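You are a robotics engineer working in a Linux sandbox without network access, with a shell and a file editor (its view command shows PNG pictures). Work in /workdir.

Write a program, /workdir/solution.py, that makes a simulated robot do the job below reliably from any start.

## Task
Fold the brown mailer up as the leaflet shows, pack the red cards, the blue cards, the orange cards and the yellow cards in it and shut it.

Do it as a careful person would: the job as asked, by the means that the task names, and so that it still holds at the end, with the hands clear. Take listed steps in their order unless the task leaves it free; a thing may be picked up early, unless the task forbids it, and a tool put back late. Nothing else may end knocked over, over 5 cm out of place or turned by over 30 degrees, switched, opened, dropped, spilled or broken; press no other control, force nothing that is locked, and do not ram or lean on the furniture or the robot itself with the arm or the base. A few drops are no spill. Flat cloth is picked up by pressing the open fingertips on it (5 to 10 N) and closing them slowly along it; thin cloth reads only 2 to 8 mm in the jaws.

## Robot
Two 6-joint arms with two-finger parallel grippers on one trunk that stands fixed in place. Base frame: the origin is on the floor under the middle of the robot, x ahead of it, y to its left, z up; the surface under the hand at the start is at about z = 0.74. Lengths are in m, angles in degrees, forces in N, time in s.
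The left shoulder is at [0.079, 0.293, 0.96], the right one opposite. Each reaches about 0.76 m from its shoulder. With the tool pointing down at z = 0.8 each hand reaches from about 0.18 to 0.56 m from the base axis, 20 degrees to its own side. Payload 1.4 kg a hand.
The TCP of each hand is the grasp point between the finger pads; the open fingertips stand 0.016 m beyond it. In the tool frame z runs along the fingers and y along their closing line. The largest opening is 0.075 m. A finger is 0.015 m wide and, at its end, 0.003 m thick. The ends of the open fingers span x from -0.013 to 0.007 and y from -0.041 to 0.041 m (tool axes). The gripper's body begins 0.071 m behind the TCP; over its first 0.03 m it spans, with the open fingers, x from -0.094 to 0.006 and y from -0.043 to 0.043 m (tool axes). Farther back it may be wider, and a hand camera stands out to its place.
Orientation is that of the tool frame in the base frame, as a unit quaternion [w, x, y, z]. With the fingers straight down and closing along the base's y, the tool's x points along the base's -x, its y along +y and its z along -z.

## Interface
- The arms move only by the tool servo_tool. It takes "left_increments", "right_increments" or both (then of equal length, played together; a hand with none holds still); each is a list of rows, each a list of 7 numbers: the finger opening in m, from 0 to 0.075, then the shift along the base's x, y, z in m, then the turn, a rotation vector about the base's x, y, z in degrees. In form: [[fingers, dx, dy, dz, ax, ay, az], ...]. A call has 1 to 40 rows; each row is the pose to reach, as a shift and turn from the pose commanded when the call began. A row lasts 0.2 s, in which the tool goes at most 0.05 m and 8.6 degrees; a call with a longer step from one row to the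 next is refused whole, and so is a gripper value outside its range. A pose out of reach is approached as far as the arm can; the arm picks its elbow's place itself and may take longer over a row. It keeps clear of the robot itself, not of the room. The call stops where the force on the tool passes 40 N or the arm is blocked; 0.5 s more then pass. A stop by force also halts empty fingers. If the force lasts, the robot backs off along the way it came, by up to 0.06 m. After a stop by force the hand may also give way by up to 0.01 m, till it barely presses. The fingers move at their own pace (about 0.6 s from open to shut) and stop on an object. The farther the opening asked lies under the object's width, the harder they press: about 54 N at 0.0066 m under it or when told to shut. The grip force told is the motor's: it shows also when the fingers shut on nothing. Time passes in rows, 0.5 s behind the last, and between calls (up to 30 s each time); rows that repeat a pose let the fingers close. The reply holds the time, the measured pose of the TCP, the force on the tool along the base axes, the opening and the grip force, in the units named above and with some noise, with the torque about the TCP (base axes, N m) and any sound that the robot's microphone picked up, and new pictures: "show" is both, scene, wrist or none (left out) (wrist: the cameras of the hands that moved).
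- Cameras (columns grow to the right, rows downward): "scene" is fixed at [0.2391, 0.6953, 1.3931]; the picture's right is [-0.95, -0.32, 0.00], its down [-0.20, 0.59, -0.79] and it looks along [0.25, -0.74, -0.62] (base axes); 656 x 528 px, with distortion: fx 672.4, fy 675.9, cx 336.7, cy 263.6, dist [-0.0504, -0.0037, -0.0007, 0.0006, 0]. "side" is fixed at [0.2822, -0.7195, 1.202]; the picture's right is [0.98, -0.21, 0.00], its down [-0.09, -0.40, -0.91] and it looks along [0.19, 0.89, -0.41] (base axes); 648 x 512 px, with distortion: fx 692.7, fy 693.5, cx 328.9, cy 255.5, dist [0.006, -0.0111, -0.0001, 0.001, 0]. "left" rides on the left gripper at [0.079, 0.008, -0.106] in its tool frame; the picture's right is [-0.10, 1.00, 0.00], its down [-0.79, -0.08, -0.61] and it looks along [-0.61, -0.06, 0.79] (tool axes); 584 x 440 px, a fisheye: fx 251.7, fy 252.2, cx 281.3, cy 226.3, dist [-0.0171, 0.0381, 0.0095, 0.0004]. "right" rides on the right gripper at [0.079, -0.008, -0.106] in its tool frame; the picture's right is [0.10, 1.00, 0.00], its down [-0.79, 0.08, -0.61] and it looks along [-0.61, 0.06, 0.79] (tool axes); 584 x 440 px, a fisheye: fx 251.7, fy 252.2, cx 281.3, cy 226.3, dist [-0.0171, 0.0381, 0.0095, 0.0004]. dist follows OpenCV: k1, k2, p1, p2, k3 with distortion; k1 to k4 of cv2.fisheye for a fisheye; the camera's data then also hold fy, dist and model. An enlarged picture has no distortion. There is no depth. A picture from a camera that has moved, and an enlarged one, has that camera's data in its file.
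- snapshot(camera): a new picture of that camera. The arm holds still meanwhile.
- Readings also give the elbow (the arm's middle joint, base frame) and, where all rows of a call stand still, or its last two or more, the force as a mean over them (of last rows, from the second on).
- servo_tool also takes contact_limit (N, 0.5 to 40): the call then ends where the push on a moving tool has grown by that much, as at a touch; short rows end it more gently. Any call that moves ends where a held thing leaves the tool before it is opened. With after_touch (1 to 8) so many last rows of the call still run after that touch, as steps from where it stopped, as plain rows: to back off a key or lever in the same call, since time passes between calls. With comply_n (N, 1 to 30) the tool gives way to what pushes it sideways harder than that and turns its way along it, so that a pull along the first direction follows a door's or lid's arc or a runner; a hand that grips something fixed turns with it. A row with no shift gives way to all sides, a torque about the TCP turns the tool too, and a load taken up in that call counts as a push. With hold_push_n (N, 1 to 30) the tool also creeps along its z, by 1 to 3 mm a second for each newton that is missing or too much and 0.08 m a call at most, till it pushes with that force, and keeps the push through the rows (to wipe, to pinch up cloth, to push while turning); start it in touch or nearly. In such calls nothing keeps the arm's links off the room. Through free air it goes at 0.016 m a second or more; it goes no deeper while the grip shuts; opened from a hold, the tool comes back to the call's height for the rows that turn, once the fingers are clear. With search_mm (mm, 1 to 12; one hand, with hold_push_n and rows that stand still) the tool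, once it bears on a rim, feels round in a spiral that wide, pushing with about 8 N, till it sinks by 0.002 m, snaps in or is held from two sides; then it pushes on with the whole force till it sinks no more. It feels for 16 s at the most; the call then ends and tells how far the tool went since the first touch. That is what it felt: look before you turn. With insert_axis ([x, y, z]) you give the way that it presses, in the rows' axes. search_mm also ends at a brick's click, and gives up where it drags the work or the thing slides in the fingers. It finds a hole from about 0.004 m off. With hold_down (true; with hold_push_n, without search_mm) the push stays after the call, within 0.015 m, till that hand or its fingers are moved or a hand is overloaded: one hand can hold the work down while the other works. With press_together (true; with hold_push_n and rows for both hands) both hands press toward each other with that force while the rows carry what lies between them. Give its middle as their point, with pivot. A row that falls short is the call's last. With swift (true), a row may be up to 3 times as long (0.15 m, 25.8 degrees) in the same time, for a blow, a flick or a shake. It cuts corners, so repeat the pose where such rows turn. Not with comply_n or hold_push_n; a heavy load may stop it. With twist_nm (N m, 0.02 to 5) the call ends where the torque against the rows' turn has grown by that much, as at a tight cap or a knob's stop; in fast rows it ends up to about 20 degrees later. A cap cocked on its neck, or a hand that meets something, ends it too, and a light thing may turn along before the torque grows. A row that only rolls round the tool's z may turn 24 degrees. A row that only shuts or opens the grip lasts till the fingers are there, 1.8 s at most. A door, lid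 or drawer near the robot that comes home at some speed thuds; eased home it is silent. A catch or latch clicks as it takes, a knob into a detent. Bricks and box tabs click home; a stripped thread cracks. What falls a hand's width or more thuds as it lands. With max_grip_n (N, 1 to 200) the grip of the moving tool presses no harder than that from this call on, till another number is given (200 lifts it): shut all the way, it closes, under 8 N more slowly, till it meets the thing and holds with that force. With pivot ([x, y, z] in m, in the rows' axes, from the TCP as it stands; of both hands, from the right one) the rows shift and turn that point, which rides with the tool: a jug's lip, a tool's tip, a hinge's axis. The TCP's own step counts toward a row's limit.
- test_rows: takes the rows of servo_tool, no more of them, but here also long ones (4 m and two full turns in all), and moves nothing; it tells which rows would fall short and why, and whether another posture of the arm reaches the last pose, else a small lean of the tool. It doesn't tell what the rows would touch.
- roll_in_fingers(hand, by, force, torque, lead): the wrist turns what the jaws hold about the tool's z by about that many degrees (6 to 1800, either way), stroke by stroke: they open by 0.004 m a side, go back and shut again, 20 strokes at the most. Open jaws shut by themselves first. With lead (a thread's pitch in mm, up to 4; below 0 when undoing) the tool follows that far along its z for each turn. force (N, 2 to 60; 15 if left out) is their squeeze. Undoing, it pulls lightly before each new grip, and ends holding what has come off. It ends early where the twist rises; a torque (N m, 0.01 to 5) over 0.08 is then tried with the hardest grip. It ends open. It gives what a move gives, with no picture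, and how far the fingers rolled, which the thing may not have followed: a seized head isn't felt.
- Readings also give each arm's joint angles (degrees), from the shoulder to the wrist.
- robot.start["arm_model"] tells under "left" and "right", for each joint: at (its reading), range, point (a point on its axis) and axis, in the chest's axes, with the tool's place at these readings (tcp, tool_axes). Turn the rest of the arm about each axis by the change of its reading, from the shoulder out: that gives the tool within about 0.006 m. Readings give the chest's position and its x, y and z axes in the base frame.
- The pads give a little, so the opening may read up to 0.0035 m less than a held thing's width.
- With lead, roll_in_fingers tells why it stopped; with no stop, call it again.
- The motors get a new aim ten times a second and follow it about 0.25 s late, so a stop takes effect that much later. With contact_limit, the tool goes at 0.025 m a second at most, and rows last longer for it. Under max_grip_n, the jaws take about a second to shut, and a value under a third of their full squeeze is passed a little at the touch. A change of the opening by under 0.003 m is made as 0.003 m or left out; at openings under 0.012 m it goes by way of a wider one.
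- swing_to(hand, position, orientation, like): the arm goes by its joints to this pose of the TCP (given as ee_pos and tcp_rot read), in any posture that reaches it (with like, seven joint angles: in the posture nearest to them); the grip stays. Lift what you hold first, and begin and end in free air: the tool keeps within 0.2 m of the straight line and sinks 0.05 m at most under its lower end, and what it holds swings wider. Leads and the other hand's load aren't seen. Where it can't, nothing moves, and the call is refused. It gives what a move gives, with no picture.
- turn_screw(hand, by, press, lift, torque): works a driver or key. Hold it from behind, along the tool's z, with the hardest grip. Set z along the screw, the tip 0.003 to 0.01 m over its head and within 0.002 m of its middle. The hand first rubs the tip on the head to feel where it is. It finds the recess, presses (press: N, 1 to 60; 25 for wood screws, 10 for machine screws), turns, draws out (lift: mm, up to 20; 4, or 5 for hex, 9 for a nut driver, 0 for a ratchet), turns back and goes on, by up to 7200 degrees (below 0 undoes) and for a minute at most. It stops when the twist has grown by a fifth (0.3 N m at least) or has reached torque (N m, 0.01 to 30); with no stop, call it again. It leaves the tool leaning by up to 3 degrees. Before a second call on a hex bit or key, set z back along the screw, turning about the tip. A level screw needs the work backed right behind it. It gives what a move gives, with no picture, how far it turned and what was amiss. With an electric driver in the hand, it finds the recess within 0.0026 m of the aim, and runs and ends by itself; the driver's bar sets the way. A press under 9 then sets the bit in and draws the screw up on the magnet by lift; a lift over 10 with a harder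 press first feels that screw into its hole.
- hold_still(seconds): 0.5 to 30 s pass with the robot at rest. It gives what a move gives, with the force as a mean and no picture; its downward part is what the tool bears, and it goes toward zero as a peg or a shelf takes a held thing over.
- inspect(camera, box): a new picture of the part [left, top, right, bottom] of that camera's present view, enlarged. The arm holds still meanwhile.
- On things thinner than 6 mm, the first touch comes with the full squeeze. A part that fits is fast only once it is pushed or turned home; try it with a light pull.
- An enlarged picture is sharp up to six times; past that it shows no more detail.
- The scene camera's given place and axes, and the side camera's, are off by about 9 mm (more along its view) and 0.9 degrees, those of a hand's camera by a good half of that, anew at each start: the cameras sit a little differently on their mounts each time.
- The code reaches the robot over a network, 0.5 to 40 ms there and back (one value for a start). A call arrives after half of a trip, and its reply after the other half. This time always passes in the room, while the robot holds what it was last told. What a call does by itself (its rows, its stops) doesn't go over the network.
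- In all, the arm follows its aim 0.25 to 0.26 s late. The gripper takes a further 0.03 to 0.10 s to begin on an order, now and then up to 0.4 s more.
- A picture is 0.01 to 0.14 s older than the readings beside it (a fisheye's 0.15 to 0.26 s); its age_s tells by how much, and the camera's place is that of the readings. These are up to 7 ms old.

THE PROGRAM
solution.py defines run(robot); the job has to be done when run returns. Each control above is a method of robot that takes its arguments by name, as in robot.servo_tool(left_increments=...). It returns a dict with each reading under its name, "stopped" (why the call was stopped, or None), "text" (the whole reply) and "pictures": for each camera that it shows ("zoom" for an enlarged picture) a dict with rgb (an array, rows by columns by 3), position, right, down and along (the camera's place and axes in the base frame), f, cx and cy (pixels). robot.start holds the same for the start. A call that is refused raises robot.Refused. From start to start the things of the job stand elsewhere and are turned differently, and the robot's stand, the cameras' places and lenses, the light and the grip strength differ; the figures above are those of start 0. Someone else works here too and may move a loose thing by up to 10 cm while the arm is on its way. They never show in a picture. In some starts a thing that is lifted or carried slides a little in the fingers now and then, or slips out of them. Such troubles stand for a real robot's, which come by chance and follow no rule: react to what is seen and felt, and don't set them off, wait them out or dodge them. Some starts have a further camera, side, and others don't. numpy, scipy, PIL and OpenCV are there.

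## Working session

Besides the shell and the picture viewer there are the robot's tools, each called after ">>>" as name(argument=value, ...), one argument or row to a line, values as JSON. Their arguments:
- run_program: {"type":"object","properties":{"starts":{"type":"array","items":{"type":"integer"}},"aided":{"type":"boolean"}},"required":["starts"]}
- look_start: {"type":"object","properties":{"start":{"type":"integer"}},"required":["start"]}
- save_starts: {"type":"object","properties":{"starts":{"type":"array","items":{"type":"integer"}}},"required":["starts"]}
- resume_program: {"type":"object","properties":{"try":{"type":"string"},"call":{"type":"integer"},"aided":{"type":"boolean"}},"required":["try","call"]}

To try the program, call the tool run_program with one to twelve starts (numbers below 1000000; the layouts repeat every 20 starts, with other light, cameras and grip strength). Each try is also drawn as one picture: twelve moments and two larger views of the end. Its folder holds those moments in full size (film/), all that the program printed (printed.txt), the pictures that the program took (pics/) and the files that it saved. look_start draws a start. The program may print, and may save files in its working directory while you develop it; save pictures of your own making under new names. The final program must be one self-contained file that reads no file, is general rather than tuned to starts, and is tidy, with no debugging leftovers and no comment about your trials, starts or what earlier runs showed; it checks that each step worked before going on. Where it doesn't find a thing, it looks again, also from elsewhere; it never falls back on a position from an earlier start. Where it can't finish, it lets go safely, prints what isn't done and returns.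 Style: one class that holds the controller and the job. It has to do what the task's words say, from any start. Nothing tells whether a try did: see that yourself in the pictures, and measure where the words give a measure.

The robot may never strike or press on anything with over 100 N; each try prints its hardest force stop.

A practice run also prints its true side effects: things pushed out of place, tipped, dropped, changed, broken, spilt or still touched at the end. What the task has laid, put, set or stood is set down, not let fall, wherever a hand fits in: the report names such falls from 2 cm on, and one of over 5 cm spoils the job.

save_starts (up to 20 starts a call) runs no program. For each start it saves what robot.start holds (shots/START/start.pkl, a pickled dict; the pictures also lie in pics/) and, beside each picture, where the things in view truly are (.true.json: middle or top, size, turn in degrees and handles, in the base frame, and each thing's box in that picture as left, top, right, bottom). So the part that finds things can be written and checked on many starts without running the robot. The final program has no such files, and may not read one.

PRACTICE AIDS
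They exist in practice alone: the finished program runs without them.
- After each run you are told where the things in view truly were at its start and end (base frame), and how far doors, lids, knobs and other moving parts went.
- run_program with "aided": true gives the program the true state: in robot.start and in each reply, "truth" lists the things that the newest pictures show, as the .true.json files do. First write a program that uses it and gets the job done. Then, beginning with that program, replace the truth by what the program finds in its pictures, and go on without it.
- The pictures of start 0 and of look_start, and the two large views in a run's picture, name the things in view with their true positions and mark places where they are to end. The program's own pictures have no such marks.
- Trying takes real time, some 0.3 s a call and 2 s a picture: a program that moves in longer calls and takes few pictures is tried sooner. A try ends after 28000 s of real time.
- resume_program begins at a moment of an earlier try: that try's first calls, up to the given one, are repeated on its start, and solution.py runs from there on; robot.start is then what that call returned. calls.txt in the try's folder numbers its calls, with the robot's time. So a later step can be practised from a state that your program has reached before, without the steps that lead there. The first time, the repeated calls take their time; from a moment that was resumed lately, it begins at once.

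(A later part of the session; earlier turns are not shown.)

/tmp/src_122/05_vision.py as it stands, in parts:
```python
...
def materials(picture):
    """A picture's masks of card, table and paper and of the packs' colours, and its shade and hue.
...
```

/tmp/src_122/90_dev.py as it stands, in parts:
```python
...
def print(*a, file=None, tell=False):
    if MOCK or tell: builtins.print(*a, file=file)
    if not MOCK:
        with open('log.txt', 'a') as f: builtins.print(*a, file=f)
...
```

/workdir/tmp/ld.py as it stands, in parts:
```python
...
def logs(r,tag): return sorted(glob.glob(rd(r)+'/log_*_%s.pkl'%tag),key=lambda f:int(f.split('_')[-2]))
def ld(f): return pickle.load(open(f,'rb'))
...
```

```bash
cd /workdir && sed -n 330,660p src/30_fold.py
```

```text
    def show(self, s, tag):
        self.note(self.tip(s, TIP - s * V * self.opening(s) / 2), self.load(s), self.tip(-s, TIP - s * V * self.opening(-s) / 2), self.opening(-s), self.heard)
        self.peek(None, half=130, at=(0, s * 40, 50), cams=CFG.get('cams', ('scene', 'side')))
        self.tell(tag, s)

    def raise_side(self, s):
        """Swings a side wall up against the ears and bends its top over them. Tells whether the finger ends on that top."""
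        outer, top, inner = (('outer', s), ('top', s), ('inner', s))
        first, curl, skew = self.angles.get(outer, 0), self.angles.get(top, 0) + self.angles[inner], 0 if self.locked else 0.2

        def behind(angle, over=0.0, inward=0.0, down=0.0):
            R, grip = lean(s, np.interp(angle, [0, 20, 80], [32, 44, 59]), 8), np.interp(angle, [60, 90], [0, 48])
            if curl < 70:
                spot = np.interp(angle, [30, 90], [0, 30]), s * np.interp(angle, [0, 30, 70], [206, 194, 170])
                way = self.against({outer: angle, top: over, inner: curl + min(angle, 5)}, inner, spot, R, grip, (-s,))
            else:
                way = self.against({outer: angle}, outer, (30, s * (141 - over / 4)), R, min(42, 3 * max(0, over - 6)), (-s,))
            return self.shifted(self.above_table(way, 2), push=inward * (skew * U - s * V) - down * W)

        ready = self.shifted(behind(first), (12 + first / 3) * s * V)
        self.move({s: self.route(s, self.shifted(ready, 6 * s * V + 6 * W), 85, 200) + [ready]})
        self.settle(s)
        self.bend(s, outer, lambda a: behind(a, min(a, 6)), first, 84, 8, by_side=False)
        self.show(s, 'risen')
        stages = (15, 7, 4), (30, 6, 9), (50, 3 if curl < 70 else 6, 11), (70, 1 if curl < 70 else 5, 12)
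        self.move({s: [behind(90, *stage) for stage in stages] + [self.on_wall(s, 12)]}, speed=40, rest=1)
        self.show(s, 'over')
        _, v, w = self.tip(s, TIP - s * V * 21)
        on_top = s * v < 84 and w > 43 or MOCK
        self.angles.update({outer: 50, top: 50, inner: 65} if on_top else {outer: 45})
        return on_top

    def latch_side(self, s):
        """The far hand leaves its hold and pinches the side wall flat; the near hand presses the tabs
        into their slots. Tells whether they clicked."""
        def astride(v, w, down=0.0, gap=0.0):
            grip = 94.8 - v + gap
            return self.way((-16, s * v, w), lean(s, 0, 34), grip, TIP - s * V * grip / 2, -down * W)

        loose, self.heard = self.shifted(self.goal[-s]), []
        free = loose._replace(grip=30) if self.place(loose)[2] > 10 else loose
        rising = [self.shifted(free, rise * W) for rise in (15, 85 - self.place(loose)[2])]
        self.move({-s: [loose, loose, free, free, *rising, astride(20, 85, gap=-30), astride(62, 76, gap=10)]}, speed=80)
        self.show(s, 'above')
        self.settle(-s)
        self.move({-s: [astride(62, 50, 2, 8), astride(63, 38, 6, 3), astride(65, 24, 4, 1), astride(68, 9, 3, 1)],
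                   s: [self.on_wall(s, down) for down in (12, 12, 8, 4)]}, speed=40, rest=1)
        for down in (9, 15, 21):
            if self.tip(-s)[2] > 16:
                self.show(s, 'stuck')
                self.move({-s: astride(66, 9, down, 2)}, speed=40, rest=2)
        self.show(s, 'down')
        self.move({-s: [astride(68, 9, 3, 1), astride(76, 8, 1), astride(85.8, 8)], s: self.on_wall(s, 1)}, speed=30)
        for rest in (3, 10):
            for force, grip in ((3, 0), (16, 0), (20, 12), (25, 12), (29, 12)):
                self.move({s: self.on_wall(s, force), -s: self.goal[-s]._replace(grip=grip)}, speed=60, rest=rest)
                self.show(s, 'press %d' % force)
                if len(self.heard) > 1 and grip or self.opening(-s) < 5 or CFG.get('fail', 0) and force == 16 and CFG.pop('fail'):
                    return bool(self.heard)
        return bool(self.heard)

    def build_side(self, s):
        self.arrange()
        if self.angles.get(('outer', s), 0) < 20:
            self.crease_ears([s], 76)
        if self.locked:
            self.hold_base(-s)
        else:
            self.hold_ear(-s)
            self.stand_front(s)
            self.look('front', hands=[s])
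        if not self.raise_side(s):
            raise Stopped('a side wall did not come up')
        latched = self.latch_side(s) or MOCK
        free = self.shifted(self.goal[-s], grip=30 if latched else 60)
        self.move({-s: free, s: self.on_wall(s, 6)}, speed=100, rest=3, max_grip_n=200)
        self.move({-s: [self.shifted(free, 70 * W - 16 * U), self.shifted(free, 75 * W - 16 * U - 120 * s * V)]}, speed=80)
        loose = self.on_wall(s, 0)
        self.move({s: [loose, loose, self.shifted(loose, 9 * W + 8 * s * V), self.shifted(loose, 25 * W + 70 * s * V)]}, speed=80)
        walls = 'front', 'back', *((name, s) for name in ('outer', 'top', 'inner', 'front ear', 'back ear'))
        if latched:
            self.locked.update(dict.fromkeys(walls, 90))
            self.angles.update(self.locked)
        self.look(*(name for name in walls if name not in self.locked), 'lid')

    def wall_grip(self, s, ahead, grip, rise=0.0, down=0.0):
        return self.way((-27 - rise / 4, s * 90, 42 + rise), lean(s, 0, ahead), grip, TIP, -down * W)

    def hold_side(self, s):
        self.move({s: self.route(s, self.wall_grip(s, 25, 30, 35), 85) + [self.wall_grip(s, 25, 30)]})
        self.move({s: self.wall_grip(s, 25, 0)}, speed=80, rest=3)

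    def carry_box(self, s, station):
        self.hold_side(s)
        self.box = station
        self.move({s: self.wall_grip(s, 25, 0)}, speed=60, rest=2)
        self.move({s: self.wall_grip(s, 25, 30)}, speed=80, rest=2)

    def lid_push(self, s, a, gap=0.0):
        spot = np.interp(a, [-30, 10], [208, 225]), s * np.interp(a, [-20, 30], [62, 30])
        return self.sweep('lid', a, spot, lean(s, np.interp(a, [0, 30, 70], [58, 50, 35]), 12), gap)

    def raise_lid(self, s, most=28):
        """One hand holds a side wall while the other swings the lid up and past upright."""
        first = self.angles['lid']
        start, free, held = self.lid_push(s, first, gap=8), self.wall_grip(-s, 52, 30), self.wall_grip(-s, 52, 0)
        self.move({-s: free, s: self.route(s, self.shifted(start, 50 * s * V), 85, 170) + [start]})
        self.move({-s: [held, held, self.shifted(held, push=-8 * W)]}, speed=80, rest=2)
        self.bend(s, 'lid', partial(self.lid_push, s), first, most, 6)
        self.peek('raised', half=150, at=(0, 0, 80))
        self.move({s: [self.lid_push(s, most), self.lid_push(s, -10)]}, speed=80)
        above = self.shifted(free, 26 * W - 24 * U)
        self.move({-s: [held, free, free, above, self.shifted(above, 8 * W - 60 * s * V)]}, speed=80)
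        self.angles['lid'] = 3

    def hold_wall(self, s, force=24):
        way = self.way((-8, s * 91, 59.8), lean(s, 32, 10), 0, CORNER + s * 2.5 * V)
        self.move({s: [self.shifted(way, 20 * W + 50 * s * V), self.shifted(way, 7 * W)]}, speed=80, rest=1)
        self.settle(s)
        self.press(s, way, force)

    def bend_lid(self, s, most=76):
        self.set_crease(s, 'lid', partial(self.lid_push, s), 0, most, 22, 50 * W + 60 * s * V, limit=6)
        self.angles['lid'] = min(self.angles['lid'], 26)

    def ridge_grip(self, s, lid, flap, grip, out):
        """The way point with one fingertip on the lid and the other on the flap, astride their crease."""
        poses = panel_poses({**self.angles, 'lid': lid, 'flap': flap})
        (along, _, up), (down, _, front) = -poses['lid'][:3, :3].T, poses['flap'][:3, :3].T * [[1], [1], [-1]]
        R = lean(s, out, 28, 90)
        span = grip * R[:, 1] * np.sign(R[0, 1])
        behind, _ = np.linalg.lstsq(np.c_[along, -down], span + HALF * (front - up), rcond=None)[0]
        return self.way(apply(poses['lid'], (246.6, 0, 0)) + behind * along + HALF * up - span / 2, R, grip, CORNER)

    def lead_lid(self, s, hold, *stages):
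        """Leads lid and flap through stages of their grip: at each, the soft arm pushes as hard as it was
        pushed back, and the hand at the way point `hold` pushes against it."""
        for way in [self.ridge_grip(s, *stage) for stage in stages]:
            for _ in range(4):
                push = self.load(s) * (1, 0, 1)
                pushing = self.shifted(way, push=push * 11 / max(11, np.linalg.norm(push)))
                self.move({s: pushing, -s: hold._replace(push=hold.push - pushing.push * (0.7, 0.7, 0))}, speed=40)
                if np.linalg.norm(self.lag(s)[::2]) < 4:
                    break

    def shut_lid(self, s):
        """Pinches the flap in, leads it down behind the front wall, and presses the lid home."""
        def show(tag):
            self.note(self.tip(s) - self.place(self.goal[s]), self.load(s))
            self.peek(tag, half=130, at=(0, 0, 80))

        hold, start = self.goal[-s], self.ridge_grip(s, self.angles['lid'], max(62, self.angles['flap']), 50, 5)
        self.move({s: self.route(s, self.shifted(start, 25 * W), 175)})
        self.move({s: start}, speed=40)
        self.lead_lid(s, hold, (45, 75, 47, 0), (50, 90, 45, -5), (54, 102, 43, -10), (57, 112, 42, -13))
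        show('bent in')
        if self.angles['lid'] < 45 and not (self.load(s)[0] > 1.2 or MOCK):
            raise Stopped('the lid slipped out of the fingers')
        self.lead_lid(s, hold, (63, 112, 42, -15), (68, 112, 42, -15))
        show('at wall')
        self.lead_lid(s, hold, (73, 106, 42, -15), (77, 98, 42, -13), (79, 88, 44, -9))
        show('entered')

        def on_lid(a, force, out=3):
            R = lean(s, out, 28, 90)
            lid = panel_poses({**self.angles, 'lid': a})['lid']
            return self.way(apply(lid, (209, 0, -HALF)), R, 60, CORNER + V * np.sign(R[0, 1]) * 30, force * lid[:3, 2])

        self.move({s: on_lid(80, 4, -5), -s: hold}, speed=40, rest=2)
        show('let go')
        for force in (5, 9, 14):
            self.move({s: on_lid(90, force)}, speed=40, rest=3)
            show('press %d' % force)
            if self.lag(s)[2] > 14:
                raise Stopped('the finger is not on the lid')
        self.dwell()
        up = self.shifted(on_lid(90, 0), 80 * W + 20 * U)
        self.move({s: [on_lid(90, 0), up, self.shifted(up, 190 * s * V)]}, speed=60)
        self.angles.update(dict.fromkeys(('lid', 'flap', ('wing', LEFT), ('wing', RIGHT)), 90))
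        self.peek('shut', half=150, at=(0, 0, 80))

    # ---- The job ----

    def insist(self, done, attempt, failure, tries=4):
        for count in range(tries):
            if done():
                return
            try:
                attempt(count)
            except Stopped as stop:
                self.note('STOPPED', stop)
                self.back_off()
                self.look(*self.loose_creases())
        if failure and not done():
            raise Setback(failure)

    def back_off(self):
        """Sets a held pack down, lets go, and draws the hands back along their fingers and up."""
        for s in HAND:
            if self.goal[s].grip == 0 and self.holds_pack(s):
                with suppress(Stopped):
                    self.move({s: self.shifted(self.goal[s], (4 - self.tip(s)[2]) * W)}, speed=25, contact_limit=6)
        for _ in range(3):
            loose = {s: Way(self.tool(s), min(75, self.opening(s) + 12), np.zeros(3)) for s in HAND}
            back = {s: way._replace(pose=way.pose @ pose(np.eye(3), -35 * W)) for s, way in loose.items()}
            up = {s: self.shifted(way, max(0, 120 - self.place(way)[2]) * W) for s, way in back.items()}
            with suppress(Stopped):
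                self.move(loose, speed=80, rest=3, max_grip_n=200)
                self.move({s: [back[s], up[s]] for s in HAND}, speed=60)
                return

    def at_station(self):
        off, (shift, angle) = inv(self.station) @ self.box, (36, 10) if self.locked else (14, 4)
        return np.linalg.norm(off[:2, 3]) < shift and off[0, 0] > cos(angle)

    def arrange(self):
        """Brings the mailer to its station, and clears the table round it while a side wall lies flat."""
        built = [s for s in HAND if ('outer', s) in self.locked]

        def attempt(_):
            if built:
                self.carry_box(built[0], self.station)
            else:
                self.slide(self.station)
            self.look()
            clear()

        def clear():
            if len(built) < 2:
                self.clear_table()

        clear()
        self.insist(self.at_station, attempt, 'the mailer does not slide into reach', 5)

    def crease(self, name, least, fold, most):
        """Folds a crease, farther each time, till it stays at the least angle."""
        def attempt(count):
            self.arrange()
            fold(most + 5 * count)

        self.insist(lambda: self.angles.get(name, 0) >= least, attempt, 'a crease does not stay folded')

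    def crease_lid(self):
        self.crease(('wing', LEFT), 83, partial(self.crease_wing, LEFT), 155)
        self.crease('flap', 58, partial(self.crease_flap, RIGHT), 108)
        self.crease(('wing', RIGHT), 83, partial(self.crease_wing, RIGHT), 155)

    def crease_walls(self):
        self.station = self.borne
        self.crease('back', 55, partial(self.crease_back_wall, LEFT), 144)
        self.station = self.inland
        self.crease('front', 75, partial(self.crease_front_wall, RIGHT), 152)
        self.station = self.far
        for s in HAND:
            self.lift_side(s)

    def crease_ears(self, sides=HAND, least=86):
        for s in sides:
            for end, name in ((-1, 'front ear'), (1, 'back ear')):
                self.crease((name, s), least, partial(self.crease_ear, s, end), 157)

    def build_sides(self, sides=(RIGHT, LEFT)):
        for s in sides:
            self.insist(lambda: ('outer', s) in self.locked, lambda _: self.build_side(s), 'a side wall does not latch')

    def pack_all(self):
        def attempt(colour, count):
            if colour not in self.packs or count % 4 == 3:
                self.packs.pop(colour, None)
                self.look_inside()
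                self.park(*HAND)
                self.find_packs([view for *_, view in self.tour(LOOKOUTS[-5:])])
                self.look()
                return
            self.arrange()
            T = self.packs[colour]
            handy, taken = self.handy(self.side_of(T)), grown(footprint(panel_corners(self.box, self.angles)), 50)
            approach = grown(footprint([[T[:2, 3], T[:2, 3] - (120, 0), handy]]), 45)
            if self.pack(colour):
                return
            if self.shift_pack(colour, taken, handy) or self.evict(taken | approach, [colour]):
                self.look()
            else:
                self.packs.pop(colour)
                self.ground[GRID[..., 0] > 200] *= 0.88  # the heights are guessed on the safe side

        for colour in COLOURS:
            self.insist(lambda: colour in self.packed, partial(attempt, colour), f'the {colour} cards are not in the mailer', 11)
            self.insist(lambda: not self.misplaced(), lambda count: self.tidy(self.misplaced()[-(count % 2)]), None, 3)

    def close_box(self):
        def swing_up(_):
            self.carry_box(LEFT, self.station)
            self.raise_lid(RIGHT)
            self.look('lid')

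        def shut(_):
            self.hold_wall(LEFT)
            self.look('lid', hands=[RIGHT])
            if self.angles['lid'] < 20:
                self.bend_lid(RIGHT)
                self.look('lid', hands=[RIGHT])
            self.shut_lid(RIGHT)
            self.lift_off(LEFT, slant=0)
            self.dwell()
            self.look('lid')

        self.station = pose(turn(W, -22), self.far[:3, 3])
        self.insist(lambda: self.angles['lid'] > -10 and self.at_station(), swing_up, 'the lid does not stay up')
        self.insist(lambda: self.angles['lid'] > 86, shut, 'the lid does not stay shut', 5)

    def fold_up(self):
        self.survey(self.calibrate())
        self.look()
        self.crease_lid()
        self.crease_walls()
        self.crease_ears()
        self.build_sides()

    def run(self):
        steps = {'folding the mailer up': self.fold_up, 'packing the cards': self.pack_all, 'shutting the mailer': self.close_box}
        for done, step in enumerate(steps.values()):
            try:
                step()
            except (Setback, self.robot.Refused) as reason:
                with suppress(self.robot.Refused):
                    self.back_off()
                print(f'Stopped: {reason}. Not done: {", ".join(list(steps)[done:])}.')
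                return
        print('The mailer is folded up, packed and shut.')
```

```bash
cd /workdir && cat src/90_dev.py; cat full.sh; cat strip.py; cat tmp/ed.py; cat tmp/ld.py
```

```text
import pickle, json, time, os
np.set_printoptions(precision=1, suppress=True, linewidth=170)
MOCK = False
import builtins
def print(*a, file=None, tell=False):
    if MOCK or tell: builtins.print(*a, file=file)
    if not MOCK:
        with open('log.txt', 'a') as f: builtins.print(*a, file=f)
CFG = json.load(open('/workdir/src/cfg.json'))
NAMES = {'front wall': 'front', 'back wall': 'back', 'lid': 'lid', 'tuck flap': 'flap', 'lid flap': 'flap', 'flap': 'flap'}
for _s in HAND:
    for _a, _b in (('back ear', 'back ear'), ('front ear', 'front ear'), ('outer wall', 'outer'), ('wall top', 'top'), ('inner wall', 'inner'), ('lid wing', 'wing')):
        NAMES[HAND[_s] + ' ' + _a] = (_b, _s)
def short(n): return n if isinstance(n, str) else ''.join(w[0] for w in n[0].split()) + 'LR'[n[1] < 0]
class Proxy:
    def __init__(s, robot): s._r = robot; s.n = 0; s.start = robot.start; s.Refused = robot.Refused
    def __getattr__(s, name):
        f = getattr(s._r, name)
        def g(**kw):
            s.n += 1; r = f(**kw)
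            odd = [l for l in r['text'].split('\n') if name == 'servo_tool' and not l.startswith(('t:', 'left_', 'right_', 'chest', 'left joints allow', 'right joints allow', 'stops so far'))]
            if odd: print('NOTE', s.n, [o[:230] for o in odd])
            F = [np.linalg.norm(r.get(h + '_wrist_force', 0)) for h in HAND.values()]
            if max(F) > 32 and name == 'servo_tool':
                import traceback; print('FORCE', s.n, np.round(F), [x.name for x in traceback.extract_stack()[-6:-3]])
            far = [l for l in r['text'].split('\n') if l.startswith('stops so far')]
            if far and far != getattr(s, 'far', None): s.far = far; print('STOPS', s.n, name, far, r['stopped'])
            if name in ('servo_tool', 'hold_still') and not MOCK and hasattr(s, 'job'):
                import traceback
                with open('moves.pkl', 'ab') as h: pickle.dump((s.n, [x.name for x in traceback.extract_stack()[-7:-2]], {k: v for k, v in r.items() if k not in ('pictures', 'truth')}, dict(s.job.aim), dict(s.job.drive), {k: tuple(w) for k, w in s.job.goal.items()}, s.job.box), h)
            if name == 'hold_still' and hasattr(s, 'job'): s.job.reading = r
            return r
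        return g
class Dev(MailerPacker):
    def dev_hook(self, *a): pass
    def trace(self, panel, a, f, off):
        true = ''
        if CFG.get('truth', 1) and not MOCK and len(self.traced) % 3 == 2 and CFG.get('trace'): self.peek(None, at=apply(panel_poses(self.angles)[panel], PANELS[panel].point), cams=('scene',)); true = '=%.0f' % self.fresh.get(panel, -99) + (',%.0f,%.0f' % tuple(self.fresh.get((k, panel[1]), -99) for k in ('top', 'inner')) if panel[0] == 'outer' else '')
        self.traced.append('%.0f%s/%.1f(%.0f,%.0f)' % (a, true, f, *off[:2]))
    def bend(self, s, panel, *a, **k):
        self.traced = []; r = super().bend(s, panel, *a, **k)
        if not MOCK: print('  B', short(panel), ' '.join(self.traced))
        return r
    def load(self, s): return np.full(3, 1e-9) * 0 + [0, 0, 1e-9] if MOCK else super().load(s)
    def log(self, tag, data):
        if not MOCK: pickle.dump(data, open('log_%03d_%s.pkl' % (self.robot.n, tag), 'wb'))
    def set_gauge(self):
        if MOCK or not CFG.get('truth', 1): return
        self.peek(None); self.gauge = self.box @ inv(self.true_box); D = inv(self.true_box) @ self.box
        print('gauge', D[:3, 3], '%.1f' % np.degrees(rotvec(D[:3, :3])[2]), 'near', self.near[:2, 3])
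    def calibrate(self):
        if MOCK: self.tour(); return []
        return super().calibrate()
    def survey(self, views):
        if MOCK:
            self.__dict__.update(pickle.load(open('/workdir/tmp/maps/%d.pkl' % self.robot._r.tag, 'rb'))); self.choose_stations(); self.ground[(self.ground == 60) & ~grown(self.table, -10)] = 0; self.ground[GRID[..., 0] < 175] = 125; return
        super().survey(views); self.set_gauge()
        self.log('map', {k: getattr(self, k) for k in ('table', 'ground', 'near', 'far', 'packs', 'box')})
    def find_packs(self, *a):
        if MOCK:
            self.packs.update({c: T for c, T in getattr(self, 'mock_packs', {}).items() if c not in self.packs and c not in self.packed}); return True
        old = dict(self.packs); r = super().find_packs(*a)
        for c in old:
            if np.linalg.norm((old[c] - self.packs[c])[:2, 3]) > 10: print('WARN moved', c, old[c][:2, 3].round(), self.packs[c][:2, 3].round(), '#%d' % self.robot.n)
        return r
    def view(self, s):
        return View(None, None, None, None) if MOCK else super().view(s)
    def set_down(self, s, carry, down):
        if CFG.get('misplace') and len(down) == 2 and (len(self.packed) + int(self.first['left_ee_pos'][0] * 1e4)) % 6 == 0:
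            v = self.place(down[0])[1]; print('WARN misplace', len(self.packed)); down = [down[0], self.shifted(down[1], 15 * np.sign(v) * V)]
        return super().set_down(s, carry, down)
    def holds_pack(self, s): return MOCK or super().holds_pack(s)
    def look(self, *creases, hands=HAND):
        if MOCK:
            self.mock_packs = {**getattr(self, 'mock_packs', {}), **self.packs}; return self.park(*hands)
        super().look(*creases, hands=hands)
        if not CFG.get('truth', 1):
            return print('#%d look %.2f' % (self.robot.n, self.share), self.box[:2, 3], '%.1f' % np.degrees(rotvec(self.box[:3, :3])[2]), ' '.join('%s %.0f' % (short(k), self.angles[k]) for k in creases), '{%s}' % ' '.join(map(short, creases)))
        box, angles, packs = self.box, dict(self.angles), dict(self.packs); self.peek(None)
        for k in angles:
            if k not in self.fresh: self.true_angles[k] = angles[k]
        D = inv(self.gauge @ self.true_box) @ box; T = self.true_angles
        print('#%d look %.2f at' % (self.robot.n, self.share), box[:2, 3].round(), '%.0f' % np.degrees(rotvec(box[:3, :3])[2]), 'err', D[:2, 3], '%.1f' % np.degrees(rotvec(D[:3, :3])[2]),
              ' '.join('%s %.0f' % (short(k), T.get(k, 0)) + '(%+.0f)' % (angles[k] - T.get(k, 0)) * (k in self.fresh) for k in angles if k in creases or abs(angles[k] - T.get(k, 0)) > 5.5), '{%s}' % ' '.join(map(short, creases)))
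        self.log('truth', (self.gauge @ self.true_box, dict(T), set(self.fresh), {c: self.seen.get(c + ' cards') for c in COLOURS}, self.gauge))
        if CFG.get('truth', 1) == 2: self.box = self.gauge @ self.true_box; self.angles = {k: T.get(k, 0) for k in angles}
    def note(self, *a): print(*[np.round(x, 1) if isinstance(x, (float, np.ndarray)) else x for x in a])
    def zoom(self, cam, half=190, at=(30, 0, 45)):
        p = self.first['pictures'][cam]
        C = pose(np.stack([p['right'], p['down'], p['along']], 1), 1000 * np.array(p['position']))
        P = apply(inv(C) @ self.box, at); u = P[:2] / P[2] * p['f'] + [p['cx'], p['cy']]; r = half * p['f'] / P[2]; h, w = p['rgb'].shape[:2]
        out = self.robot.inspect(camera=cam, box=[int(max(0, u[0] - r)), int(max(0, u[1] - r * .8)), int(min(w, u[0] + r)), int(min(h, u[1] + r * .8))])
        if not MOCK: cv2.imwrite('z%d.jpg' % self.robot.n, out['pictures']['zoom']['rgb'][..., ::-1])
        return out
    def peek(self, tag, half=230, at=(50, 0, 45), cams=('scene', 'side')):
        if MOCK or not CFG.get('truth', 1): return
        A, seen = {}, {}
        for cam in cams:
            if cam not in self.first['pictures']: continue
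            for t in self.zoom(cam, half, at).get('truth') or []:
                seen[t['name']] = t
                if 'now' in t: A[NAMES.get(t['name'][13:], t['name'])] = t['now']
        self.fresh = A; self.true_angles = {**getattr(self, 'true_angles', {}), **A}; self.seen = {**getattr(self, 'seen', {}), **seen}
        m = seen.get('brown mailer'); where = ''
        if m:
            self.true_box = self.box_of(seen); D = inv(self.box) @ self.gauge @ self.true_box
            where = 'off %s %.1f tilt %s' % (D[:2, 3], np.degrees(rotvec(D[:3, :3])[2]), m['tilt'])
        old = getattr(self, 'told', {}); self.told = dict(self.true_angles)
        if tag: print('#%d t%.0f %s:' % (self.robot.n, self.reading['t'], tag), ' '.join('%s %.0f' % (short(k), v) for k, v in sorted(A.items(), key=lambda kv: short(kv[0])) if abs(v - old.get(k, 0)) > 2), where)
    def tell(self, tag, s):
        if MOCK or not CFG.get('truth', 1): return
        D = inv(self.box) @ self.gauge @ self.true_box
        print('   #%d %s:' % (self.robot.n, tag), ' '.join('%s %.0f' % (short(k), self.fresh[k]) for k in ('front', 'back', *((n, s) for n in ('front ear', 'back ear', 'outer', 'top', 'inner'))) if k in self.fresh), D[:2, 3].round(), '%.0f' % np.degrees(rotvec(D[:3, :3])[2]), 'tilt', self.seen['brown mailer']['tilt'])
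    def tips(self, s, point=(0, 0, 8), r=95):
        p = self.first['pictures'][HAND[s]]; u = project(p, apply(inv(self.mount[s]), point))
        out = self.robot.inspect(camera=HAND[s], box=[int(u[0] - r), int(u[1] - r * .6), int(u[0] + r), int(u[1] + r * .6)])
        cv2.imwrite('z%d.jpg' % self.robot.n, out['pictures']['zoom']['rgb'][..., ::-1]); return self.robot.n
    def wrench(self, s, point):
        q = self.joints(s); T, P, A = self.chain(s, q)
        torque = (self.solve(s, self.aim[s], q)[0] - self.drive[s][1] - q) / SERVO_GIVE
        J = np.c_[np.cross(A, apply(T, point) - P) / 1000, A]; w = np.linalg.lstsq(J, torque, rcond=1e-3)[0]
        true = self.stand @ self.chain(s, q + self.slack(s, q) - DRIVE_GIVE * torque)[0]
        return self.box[:3, :3].T @ w[:3], self.box[:3, :3].T @ w[3:], inv(self.box) @ true, np.degrees(q)
    def box_of(self, seen):
        m = seen['brown mailer']; P, Q = [[0, 0]], [m['centre'][:2]]
        for n, t in seen.items():
            k = NAMES.get(n[13:])
            if k and 'pivot' in t:
                pn = PANELS[k]; T = panel_poses(self.true_angles)[pn.parent]
                if pn.parent == 'base' or (pn.parent in ('back', ) and abs(self.true_angles.get('back', 0)) < 1 and k == 'lid') or k[0] == 'top': P.append(apply(T, pn.point)[:2]); Q.append(t['pivot'][:2])
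        P, Q = np.array(P, float), 1000 * np.array(Q); yaw = np.radians(m['yaw'] + 90)
        if len(P) > 2:
            p, q = P - P.mean(0), Q - Q.mean(0); y2 = np.arctan2((p[:, 0] * q[:, 1] - p[:, 1] * q[:, 0]).sum(), (p * q).sum()); yaw += np.clip(y2 - yaw, -0.009, 0.009)
        R = rot(yaw * W); return pose(R, [*(Q.mean(0) - R[:2, :2] @ P.mean(0)), 741.5])
    def checkpoint(self, name):
        if MOCK: return
        pickle.dump(({k: ({s: tuple(w) for s, w in v.items()} if k == 'goal' else tuple(v) if k == 'last_fit' else v) for k, v in self.__dict__.items() if k not in ('robot', 'dev_hook')}, self.robot.n), open('ck_%s.pkl' % name, 'wb'))
        print('== checkpoint', name, 'call', self.robot.n)
def run(robot):
    robot = Proxy(robot)
    if CFG.get('resume'):
        ck, (d, robot.n) = min(((c, pickle.load(open('/workdir/runs/%s/ck_%s.pkl' % (r, c), 'rb'))) for r, c in CFG['resume']), key=lambda x: abs(x[1][0]['reading']['t'] - robot.start['t']))
        CFG['steps'] = CFG['steps'][CFG['steps'].index('@' + ck) + 1:]
        job = Dev.__new__(Dev); job.__dict__.update(d); job.robot = robot; job.reading = robot.start; job.goal = {s: Way(*w) for s, w in job.goal.items()}
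        job.last_fit = Fit(*d.get('last_fit', (0.5, job.box, dict(job.angles))))
        job.drags = d.get('drags', [])
        if 'inland' not in d: st = job.station; job.choose_stations(); job.station = st if st[0, 3] > 390 else job.near
    else:
        job = Dev(robot); job.first = robot.start; job.true_angles = {}
        job.gauge = np.eye(4)
        if MOCK: job.box = job.box_of({t['name']: t for t in robot.start['truth']})
        job.log('start', robot.start)
    env = dict(globals(), j=job); robot.job = job
    for i, step in enumerate(CFG['steps']):
        if step.startswith('@'): job.checkpoint(step[1:])
        else:
            try: exec(open('/workdir/src/' + step[1:]).read() if step[0] == '<' else step, env)
            except Setback as e: print('SETBACK', robot.n, step, e, tell=True); break
            except Exception:
                import traceback; print('CRASH', robot.n, step, traceback.format_exc()[-600:], tell=True); break
    print('END call %d t %.0f' % (robot.n, job.reading['t']), tell=True)
#!/bin/bash
# full.sh truth [first step index] [last] [resume json]
python3 - "$@" <<'P'
import sys,json,subprocess
S=["j.find_blank()","j.survey(j.calibrate())","j.look()","@cal","j.arrange()","@arr","j.crease((\"wing\", LEFT), 83, partial(j.crease_wing, LEFT), 155)","@wing","j.crease_lid()","@lid","j.crease_walls()","@walls","j.crease_ears()","@ears","j.build_sides([RIGHT])","@side1","j.build_sides([LEFT])","@side2","j.pack_all()","@packed","j.close_box()","@end"]
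a=sys.argv[1:]; cfg={}
if a[0]=='mock': S=["print(j.robot._r.tag);j.survey(0)"]+S[2:]
else: cfg['truth']=int(a[0]); cfg.update(json.loads(__import__('os').environ.get('X','{}')))
if len(a)>1 and a[1]!='-': S=S[:S.index('@'+a[1])+1]
if len(a)>2: cfg['resume']=[[x.split(':')[0].replace('_','_start'),x.split(':')[1]] for x in a[2:]]
subprocess.run(['./b.sh',json.dumps({**cfg,'steps':S})])
P
"""builds the self-contained solution.py from src/"""
import ast,glob,re,sys
s=''.join(open(f).read()+('\n' if f[-12:-10]>='00' else '') for f in sorted(glob.glob('/workdir/src/[0-8]*.py')))
for a in (' or MOCK','None if MOCK else '," or CFG.get('fail', 0) and force == 16 and CFG.pop('fail')"): s=s.replace(a,'')
drop=set(); DEV=('note','peek','log','trace','show','tell')
for n in ast.walk(ast.parse(s)):
    v=n.value if isinstance(n,ast.Expr) else None
    if isinstance(v,ast.IfExp): v=v.body
    if (isinstance(v,ast.Call) and ast.unparse(v.func) in ['self.'+d for d in DEV]+['show'] or isinstance(n,ast.FunctionDef) and n.name=='show'
        or isinstance(n,ast.If) and re.match('MOCK|CFG',ast.unparse(n.test)) or isinstance(n,ast.Assign) and ast.unparse(n.targets[0])=='self.share'):
        drop|=set(range(n.lineno,n.end_lineno+1+isinstance(n,ast.FunctionDef)))
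s='\n'.join(l for i,l in enumerate(s.split('\n'),1) if i not in drop)
s=re.sub(r'\n{3,}(?=    )','\n\n',s); s=re.sub(r'\n{4,}','\n\n\n',s).rstrip()+'\n\n\ndef run(robot):\n    MailerPacker(robot).run()\n'
assert not re.search(r'MOCK|CFG|self\.(%s)\('%'|'.join(DEV),s); compile(s,'x','exec')
open(sys.argv[1] if len(sys.argv)>1 else '/workdir/solution.py','w').write(s); print(s.count('\n'),'lines')
import glob
def _f(f,a):
    f='/workdir/src/%s.py'%{'F':'30_fold','A':'10_arm','P':'25_pack','L':'20_look','D':'90_dev','V':'05_vision','H':'00_head','C':'08_class'}.get(f,f)
    return ([g for g in [f]+sorted(glob.glob('/workdir/src/*.py')) if a in open(g).read()]+[f])[0]
def sub(f,a,b,n=1):
    f=_f(f,a); s=open(f).read()
    if s.count(a)==0 or n and s.count(a)>1: return print('EDIT FAILED',s.count(a),a[:80])
    open(f,'w').write(s.replace(a,b))
def between(f,a,b,new):
    f=_f(f,a); s=open(f).read()
    if s.count(a)!=1: return print('EDIT FAILED',s.count(a),a[:80])
    i=s.index(a); k=s.index(b,i+1) if b else len(s); open(f,'w').write(s[:i]+new+s[k:])
"""helpers: load a job from a checkpoint"""
import sys,pickle,glob; sys.path.insert(0,'/workdir')
import solution as S
from solution import *
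import builtins; print=builtins.print
def rd(r): return glob.glob('/workdir/runs/%s'%r.replace('_','_start'))[0]
def job(r,ck):
    j=Dev.__new__(Dev); d,n=pickle.load(open(rd(r)+'/ck_%s.pkl'%ck,'rb')); j.__dict__.update(d); j.goal={s:Way(*w) for s,w in j.goal.items()}; return j
def logs(r,tag): return sorted(glob.glob(rd(r)+'/log_*_%s.pkl'%tag),key=lambda f:int(f.split('_')[-2]))
def ld(f): return pickle.load(open(f,'rb'))
def views_of(d): return [View(p,materials(p),e,pl) for p,e,pl in d[0]]
def pairs(r):
    num=lambda f:int(f.split('_')[-2]); T=logs(r,'truth')
    return [(f,t) for f in logs(r,'look') for t in T if 0<num(t)-num(f)<=2]
```

```bash
cd /workdir && cut -c1-200 runs/122_start238/log.txt | head -40; ls runs/122_start238 | head -30; echo ------; cut -c1-200 runs/122_start246/log.txt | tail -40
```

```text
still 98.1
calibration [0, 12] 5.9
still 98.1
calibration [0, 12] 5.5
still 98.1
calibration [0, 12] 4.9
still 98.1
calibration [0, 12] 5.1
SETBACK 210 j.survey(j.calibrate()) the flat blank is not to be seen
END call 210 t 277
calls.txt
film
film.png
log.txt
log_000_start.pkl
log_053_tour.pkl
log_105_tour.pkl
log_157_tour.pkl
log_209_tour.pkl
moves.pkl
pics
printed.txt
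solution.py
------
still 54.0
calibration [12, 10] 7.0
#58 look 0.79 [269.8  24.2] -3.9  {}
== checkpoint cal call 58
shift red [433.1 247.9] [512. 288.] 0.0 26
pick red 1 22 [ 1.3 -0.7]
grasp 74 [ 1.7  0.  -0.1]
opening 44.4
settle 2.9 0.7
opening 44.4
#74 look 0.79 [270.3  24. ] -3.9  {}
shift blue [ 380.5 -218.7] [ 408. -496.] -15.0 74
pick blue -1 -12 [1.5 2.7]
grasp 66 [ 1.2  0.7 -0.1]
opening 44.7
opening 44.7
NOTE 87 ['right hand out of reach, approached as far as the arm can: row 1 (row 1: joint 4 at its end (1 is at the shoulder); short by 0.009 m and 0.0 degrees)']
NOTE 88 ['right hand out of reach, approached as far as the arm can: row 1 (row 1: joint 4 at its end (1 is at the shoulder); short by 0.027 m and 0.0 degrees)']
SETBACK 88 j.arrange() a pose is out of reach
END call 88 t 132
```

```bash
cd /workdir && sed -n '/checkpoint side2/,$p' runs/122_start232/log.txt | cut -c1-200 | head -50; echo -----; sed -n '/checkpoint side2/,$p' runs/122_start235/log.txt | cut -c1-220 | head -70
```

```text
== checkpoint side2 call 515
plan red [709.6 249.4] [643.3 204.6] ((0, 38, 20), -5)
WARN moved red [710. 249.] [762. 258.] #518
drag red
WARN moved red [643. 205.] [792. 268.] #525
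#525 look 0.59 [411.6  66. ] 3.9  {}
inside
#555 look 0.60 [411.6  65.8] 3.9  {}
inside
#585 look 0.59 [411.8  65.8] 3.9  {}
inside
#615 look 0.60 [411.9  65.7] 3.9  {}
inside
#645 look 0.59 [411.9  66.2] 4.0  {}
inside
#675 look 0.59 [411.7  66. ] 4.0  {}
SETBACK 675 j.pack_all() the red cards are not in the mailer
END call 675 t 1338
-----
== checkpoint side2 call 505
plan red [565.3 232.8] [435.3 234.3] ((0, 38, 20), 3)
plan red [566.1 232.2] [436.1 230.1] ((0, 38, 20), 3)
drag red
#515 look 0.59 [400.3  75.8] 6.3  {}
pick red 1 22 [ 0.9 -0.4]
settle 2.5 3.2
settle 3.2 1.4
grasp 66 [ 0.8  1.3 -0.3]
opening 44.4
settle 6.1 3.1
settle 3.1 0.7
opening 44.4
settle 3.9 2.2
WARN moved red [439. 231.] [429. 110.] #535
#535 look 0.59 [400.4  74.7] 6.6  {}
settle 4.7 1.3
inside ('red', [34.0, 35.0], 0)
pick blue -1 22 [-3.1  0.4]
grasp 74 [ 1.5 -0.6 -0.7]
opening 0.0
WARN lay flat blue [ 411.5 -115.7  749. ] [ 0.  0. 10.] #553
WARN moved blue [ 505. -114.] [ 411. -115.] #557
#557 look 0.60 [400.5  74.8] 6.5  {}
inside ('red', [34.0, 35.0], 0)
pick blue -1 22 [ 0.9 -0.7]
settle 3.6 2.7
settle 2.7 1.2
grasp 74 [-0.9 -0.6 -1. ]
opening 44.4
settle 2.9 2.7
settle 2.7 2.7
opening 44.4
settle 3.8 2.0
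#583 look 0.59 [400.5  74.8] 6.7  {}
inside ('red', [34.0, 36.0], 0) ('blue', [36.0, -35.0], 0)
shift orange [519.  301.5] [432. 280.] 0.0 26
pick orange 1 10 [2.2 2.3]
settle 3.4 0.8
grasp 74 [-0.5  0.6 -0.1]
opening 44.4
settle 2.6 1.5
settle 2.9 0.7
opening 44.4
#606 look 0.60 [400.8  74.3] 6.8  {}
pick orange 1 22 [1.1 0.7]
grasp 74 [ 1.9 -1.2 -1. ]
opening 44.4
opening 44.4
WARN moved orange [429. 278.] [369. 101.] #622
#622 look 0.62 [400.9  74.4] 6.7  {}
settle 3.8 1.4
inside ('red', [34.0, 36.0], 0) ('blue', [36.0, -35.0], 0) ('orange', [-26.0, 33.0], 0)
pick yellow -1 22 [2.5 0.3]
grasp 59 [ 0.4 -1.9 -1.2]
opening 44.4
settle 2.6 0.9
opening 44.4
WARN moved yellow [ 586. -145.] [377.  25.] #643
#643 look 0.61 [401.3  74.6] 6.8  {}
inside ('red', [34.0, 35.0], 0) ('blue', [36.0, -35.0], -1) ('orange', [-26.0, 31.0], 2) ('yellow', [-29.0, -43.0], 0)
== checkpoint packed call 647
  B lid -62/0.3(-1,3) -51/0.3(-4,2) -42/0.6(-5,1) -32/0.7(-8,0) -21/0.7(-11,-1) -9/0.7(-14,-3) 3/0.3(-4,-1) 12/0.3(-3,-2) 19/0.2(-2,-2) 24/0.4(-0,-1) 27/1.2(-1,-2)
#671 look 0.58 [394.2  79.9] -21.7 lid 5 {lid}
settle 3.4 2.2
settle 2.2 0.2
settle 4.2 2.9
#680 look 0.45 [394.2  80. ] -21.8 lid 5 {lid}
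  B lid 12/0.0(-3,-0) 23/0.0(-1,1) 33/0.4(-2,0) 44/0.5(-2,1) 53/0.6(-1,2) 59/0.9(-1,2) 64/0.6(-0,2) 68/0.4(-1,3) 70/0.8(-0,4) 75/0.1(-1,2)
#697 look 0.39 [394.5  78.5] -22.1 lid 28 {lid}
```

```bash
cd /workdir && cat > tmp/c1.py <<'E'
import sys; sys.path.insert(0,'tmp')
from ld import *
t=ld(logs('122_238','tour')[0])
ims=[]
for i in (0,3,8,12,15,20):
    s,q,p=t[i]; m=materials(p)
    vis=np.zeros_like(p['rgb']); vis[m['card']>0]=(200,140,60); vis[m['table']>0]=(0,160,0); vis[m['paper']>0]=255
    vis[m['orange']>0]=(255,100,0); vis[m['yellow']>0]=(255,255,0); vis[m['red']>0]=(255,0,0); vis[m['blue']>0]=(0,0,255)
    ims.append(np.vstack([p['rgb'],vis]))
im=np.hstack(ims); im=cv2.resize(im,None,fx=0.55,fy=0.55,interpolation=cv2.INTER_AREA)
cv2.imwrite('tmp/m1.png',im[...,::-1])
E
python3 tmp/c1.py
```

```text
(no output)
```

View /workdir/tmp/m1.png

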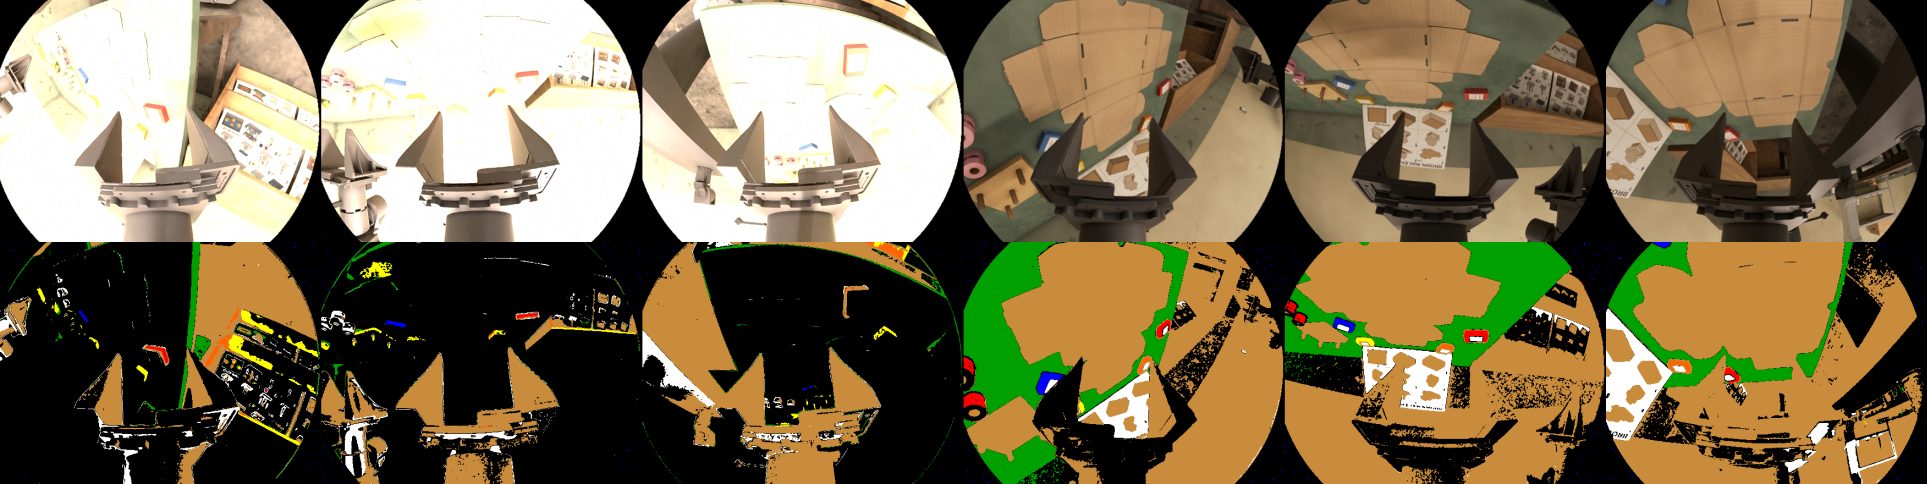

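```bash
cd /workdir && cat > tmp/c2.py <<'E'
import sys; sys.path.insert(0,'tmp')
from ld import *
st=ld(logs('122_238','start')[0])
for k,p in st['pictures'].items(): print(k,p['rgb'].mean(),{a:b for a,b in p.items() if a not in('rgb','right','down','along','position')})
for f in logs('122_238','tour'):
    t=ld(f); print([int(p['rgb'].mean()) for s,q,p in t])
t=ld(logs('122_238','tour')[3])
a=[cv2.resize(st['pictures'][k]['rgb'],(584,440)) for k in ('left','right','scene')]
b=[t[i][2]['rgb'] for i in (1,4,9)]
cv2.imwrite('tmp/m1.png',np.vstack([np.hstack(a),np.hstack(b)])[...,::-1])
print(st['left_ee_pos'],st['right_ee_pos'])
E
python3 tmp/c2.py
```

```text
scene 92.94202312761765 {'f': 680.9, 'cx': 336.7, 'cy': 263.6, 'fy': 684.4, 'dist': array([-0.1, -0. , -0. ,  0. ,  0. ]), 'model': 'radial', 'age_s': 0.093}
right 76.48205168119551 {'f': 251.7, 'cx': 281.3, 'cy': 226.3, 'fy': 252.2, 'dist': array([-0.,  0.,  0.,  0.]), 'model': 'fisheye', 'age_s': 0.215}
left 183.50876660440017 {'f': 251.7, 'cx': 281.3, 'cy': 226.3, 'fy': 252.2, 'dist': array([-0.,  0.,  0.,  0.]), 'model': 'fisheye', 'age_s': 0.181}
side 113.28554004308127 {'f': 681.8, 'cx': 328.9, 'cy': 255.5, 'fy': 682.6, 'dist': array([ 0., -0., -0.,  0.,  0.]), 'model': 'radial', 'age_s': 0.087}
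[196, 190, 193, 205, 206, 194, 204, 203, 195, 191, 203, 195, 96, 85, 69, 87, 103, 98, 82, 89, 86, 94, 94, 83]
[198, 192, 197, 206, 205, 199, 205, 204, 193, 192, 200, 192, 92, 94, 78, 79, 95, 97, 75, 87, 92, 106, 85, 86]
[202, 190, 198, 203, 203, 199, 208, 205, 199, 187, 201, 191, 87, 89, 73, 87, 91, 99, 72, 84, 96, 92, 96, 74]
[196, 192, 192, 204, 211, 190, 204, 205, 195, 190, 205, 196, 97, 95, 73, 95, 104, 94, 71, 81, 84, 94, 95, 79]
[0.3008, 0.4002, 0.9496] [0.354, -0.3367, 0.9511]
```

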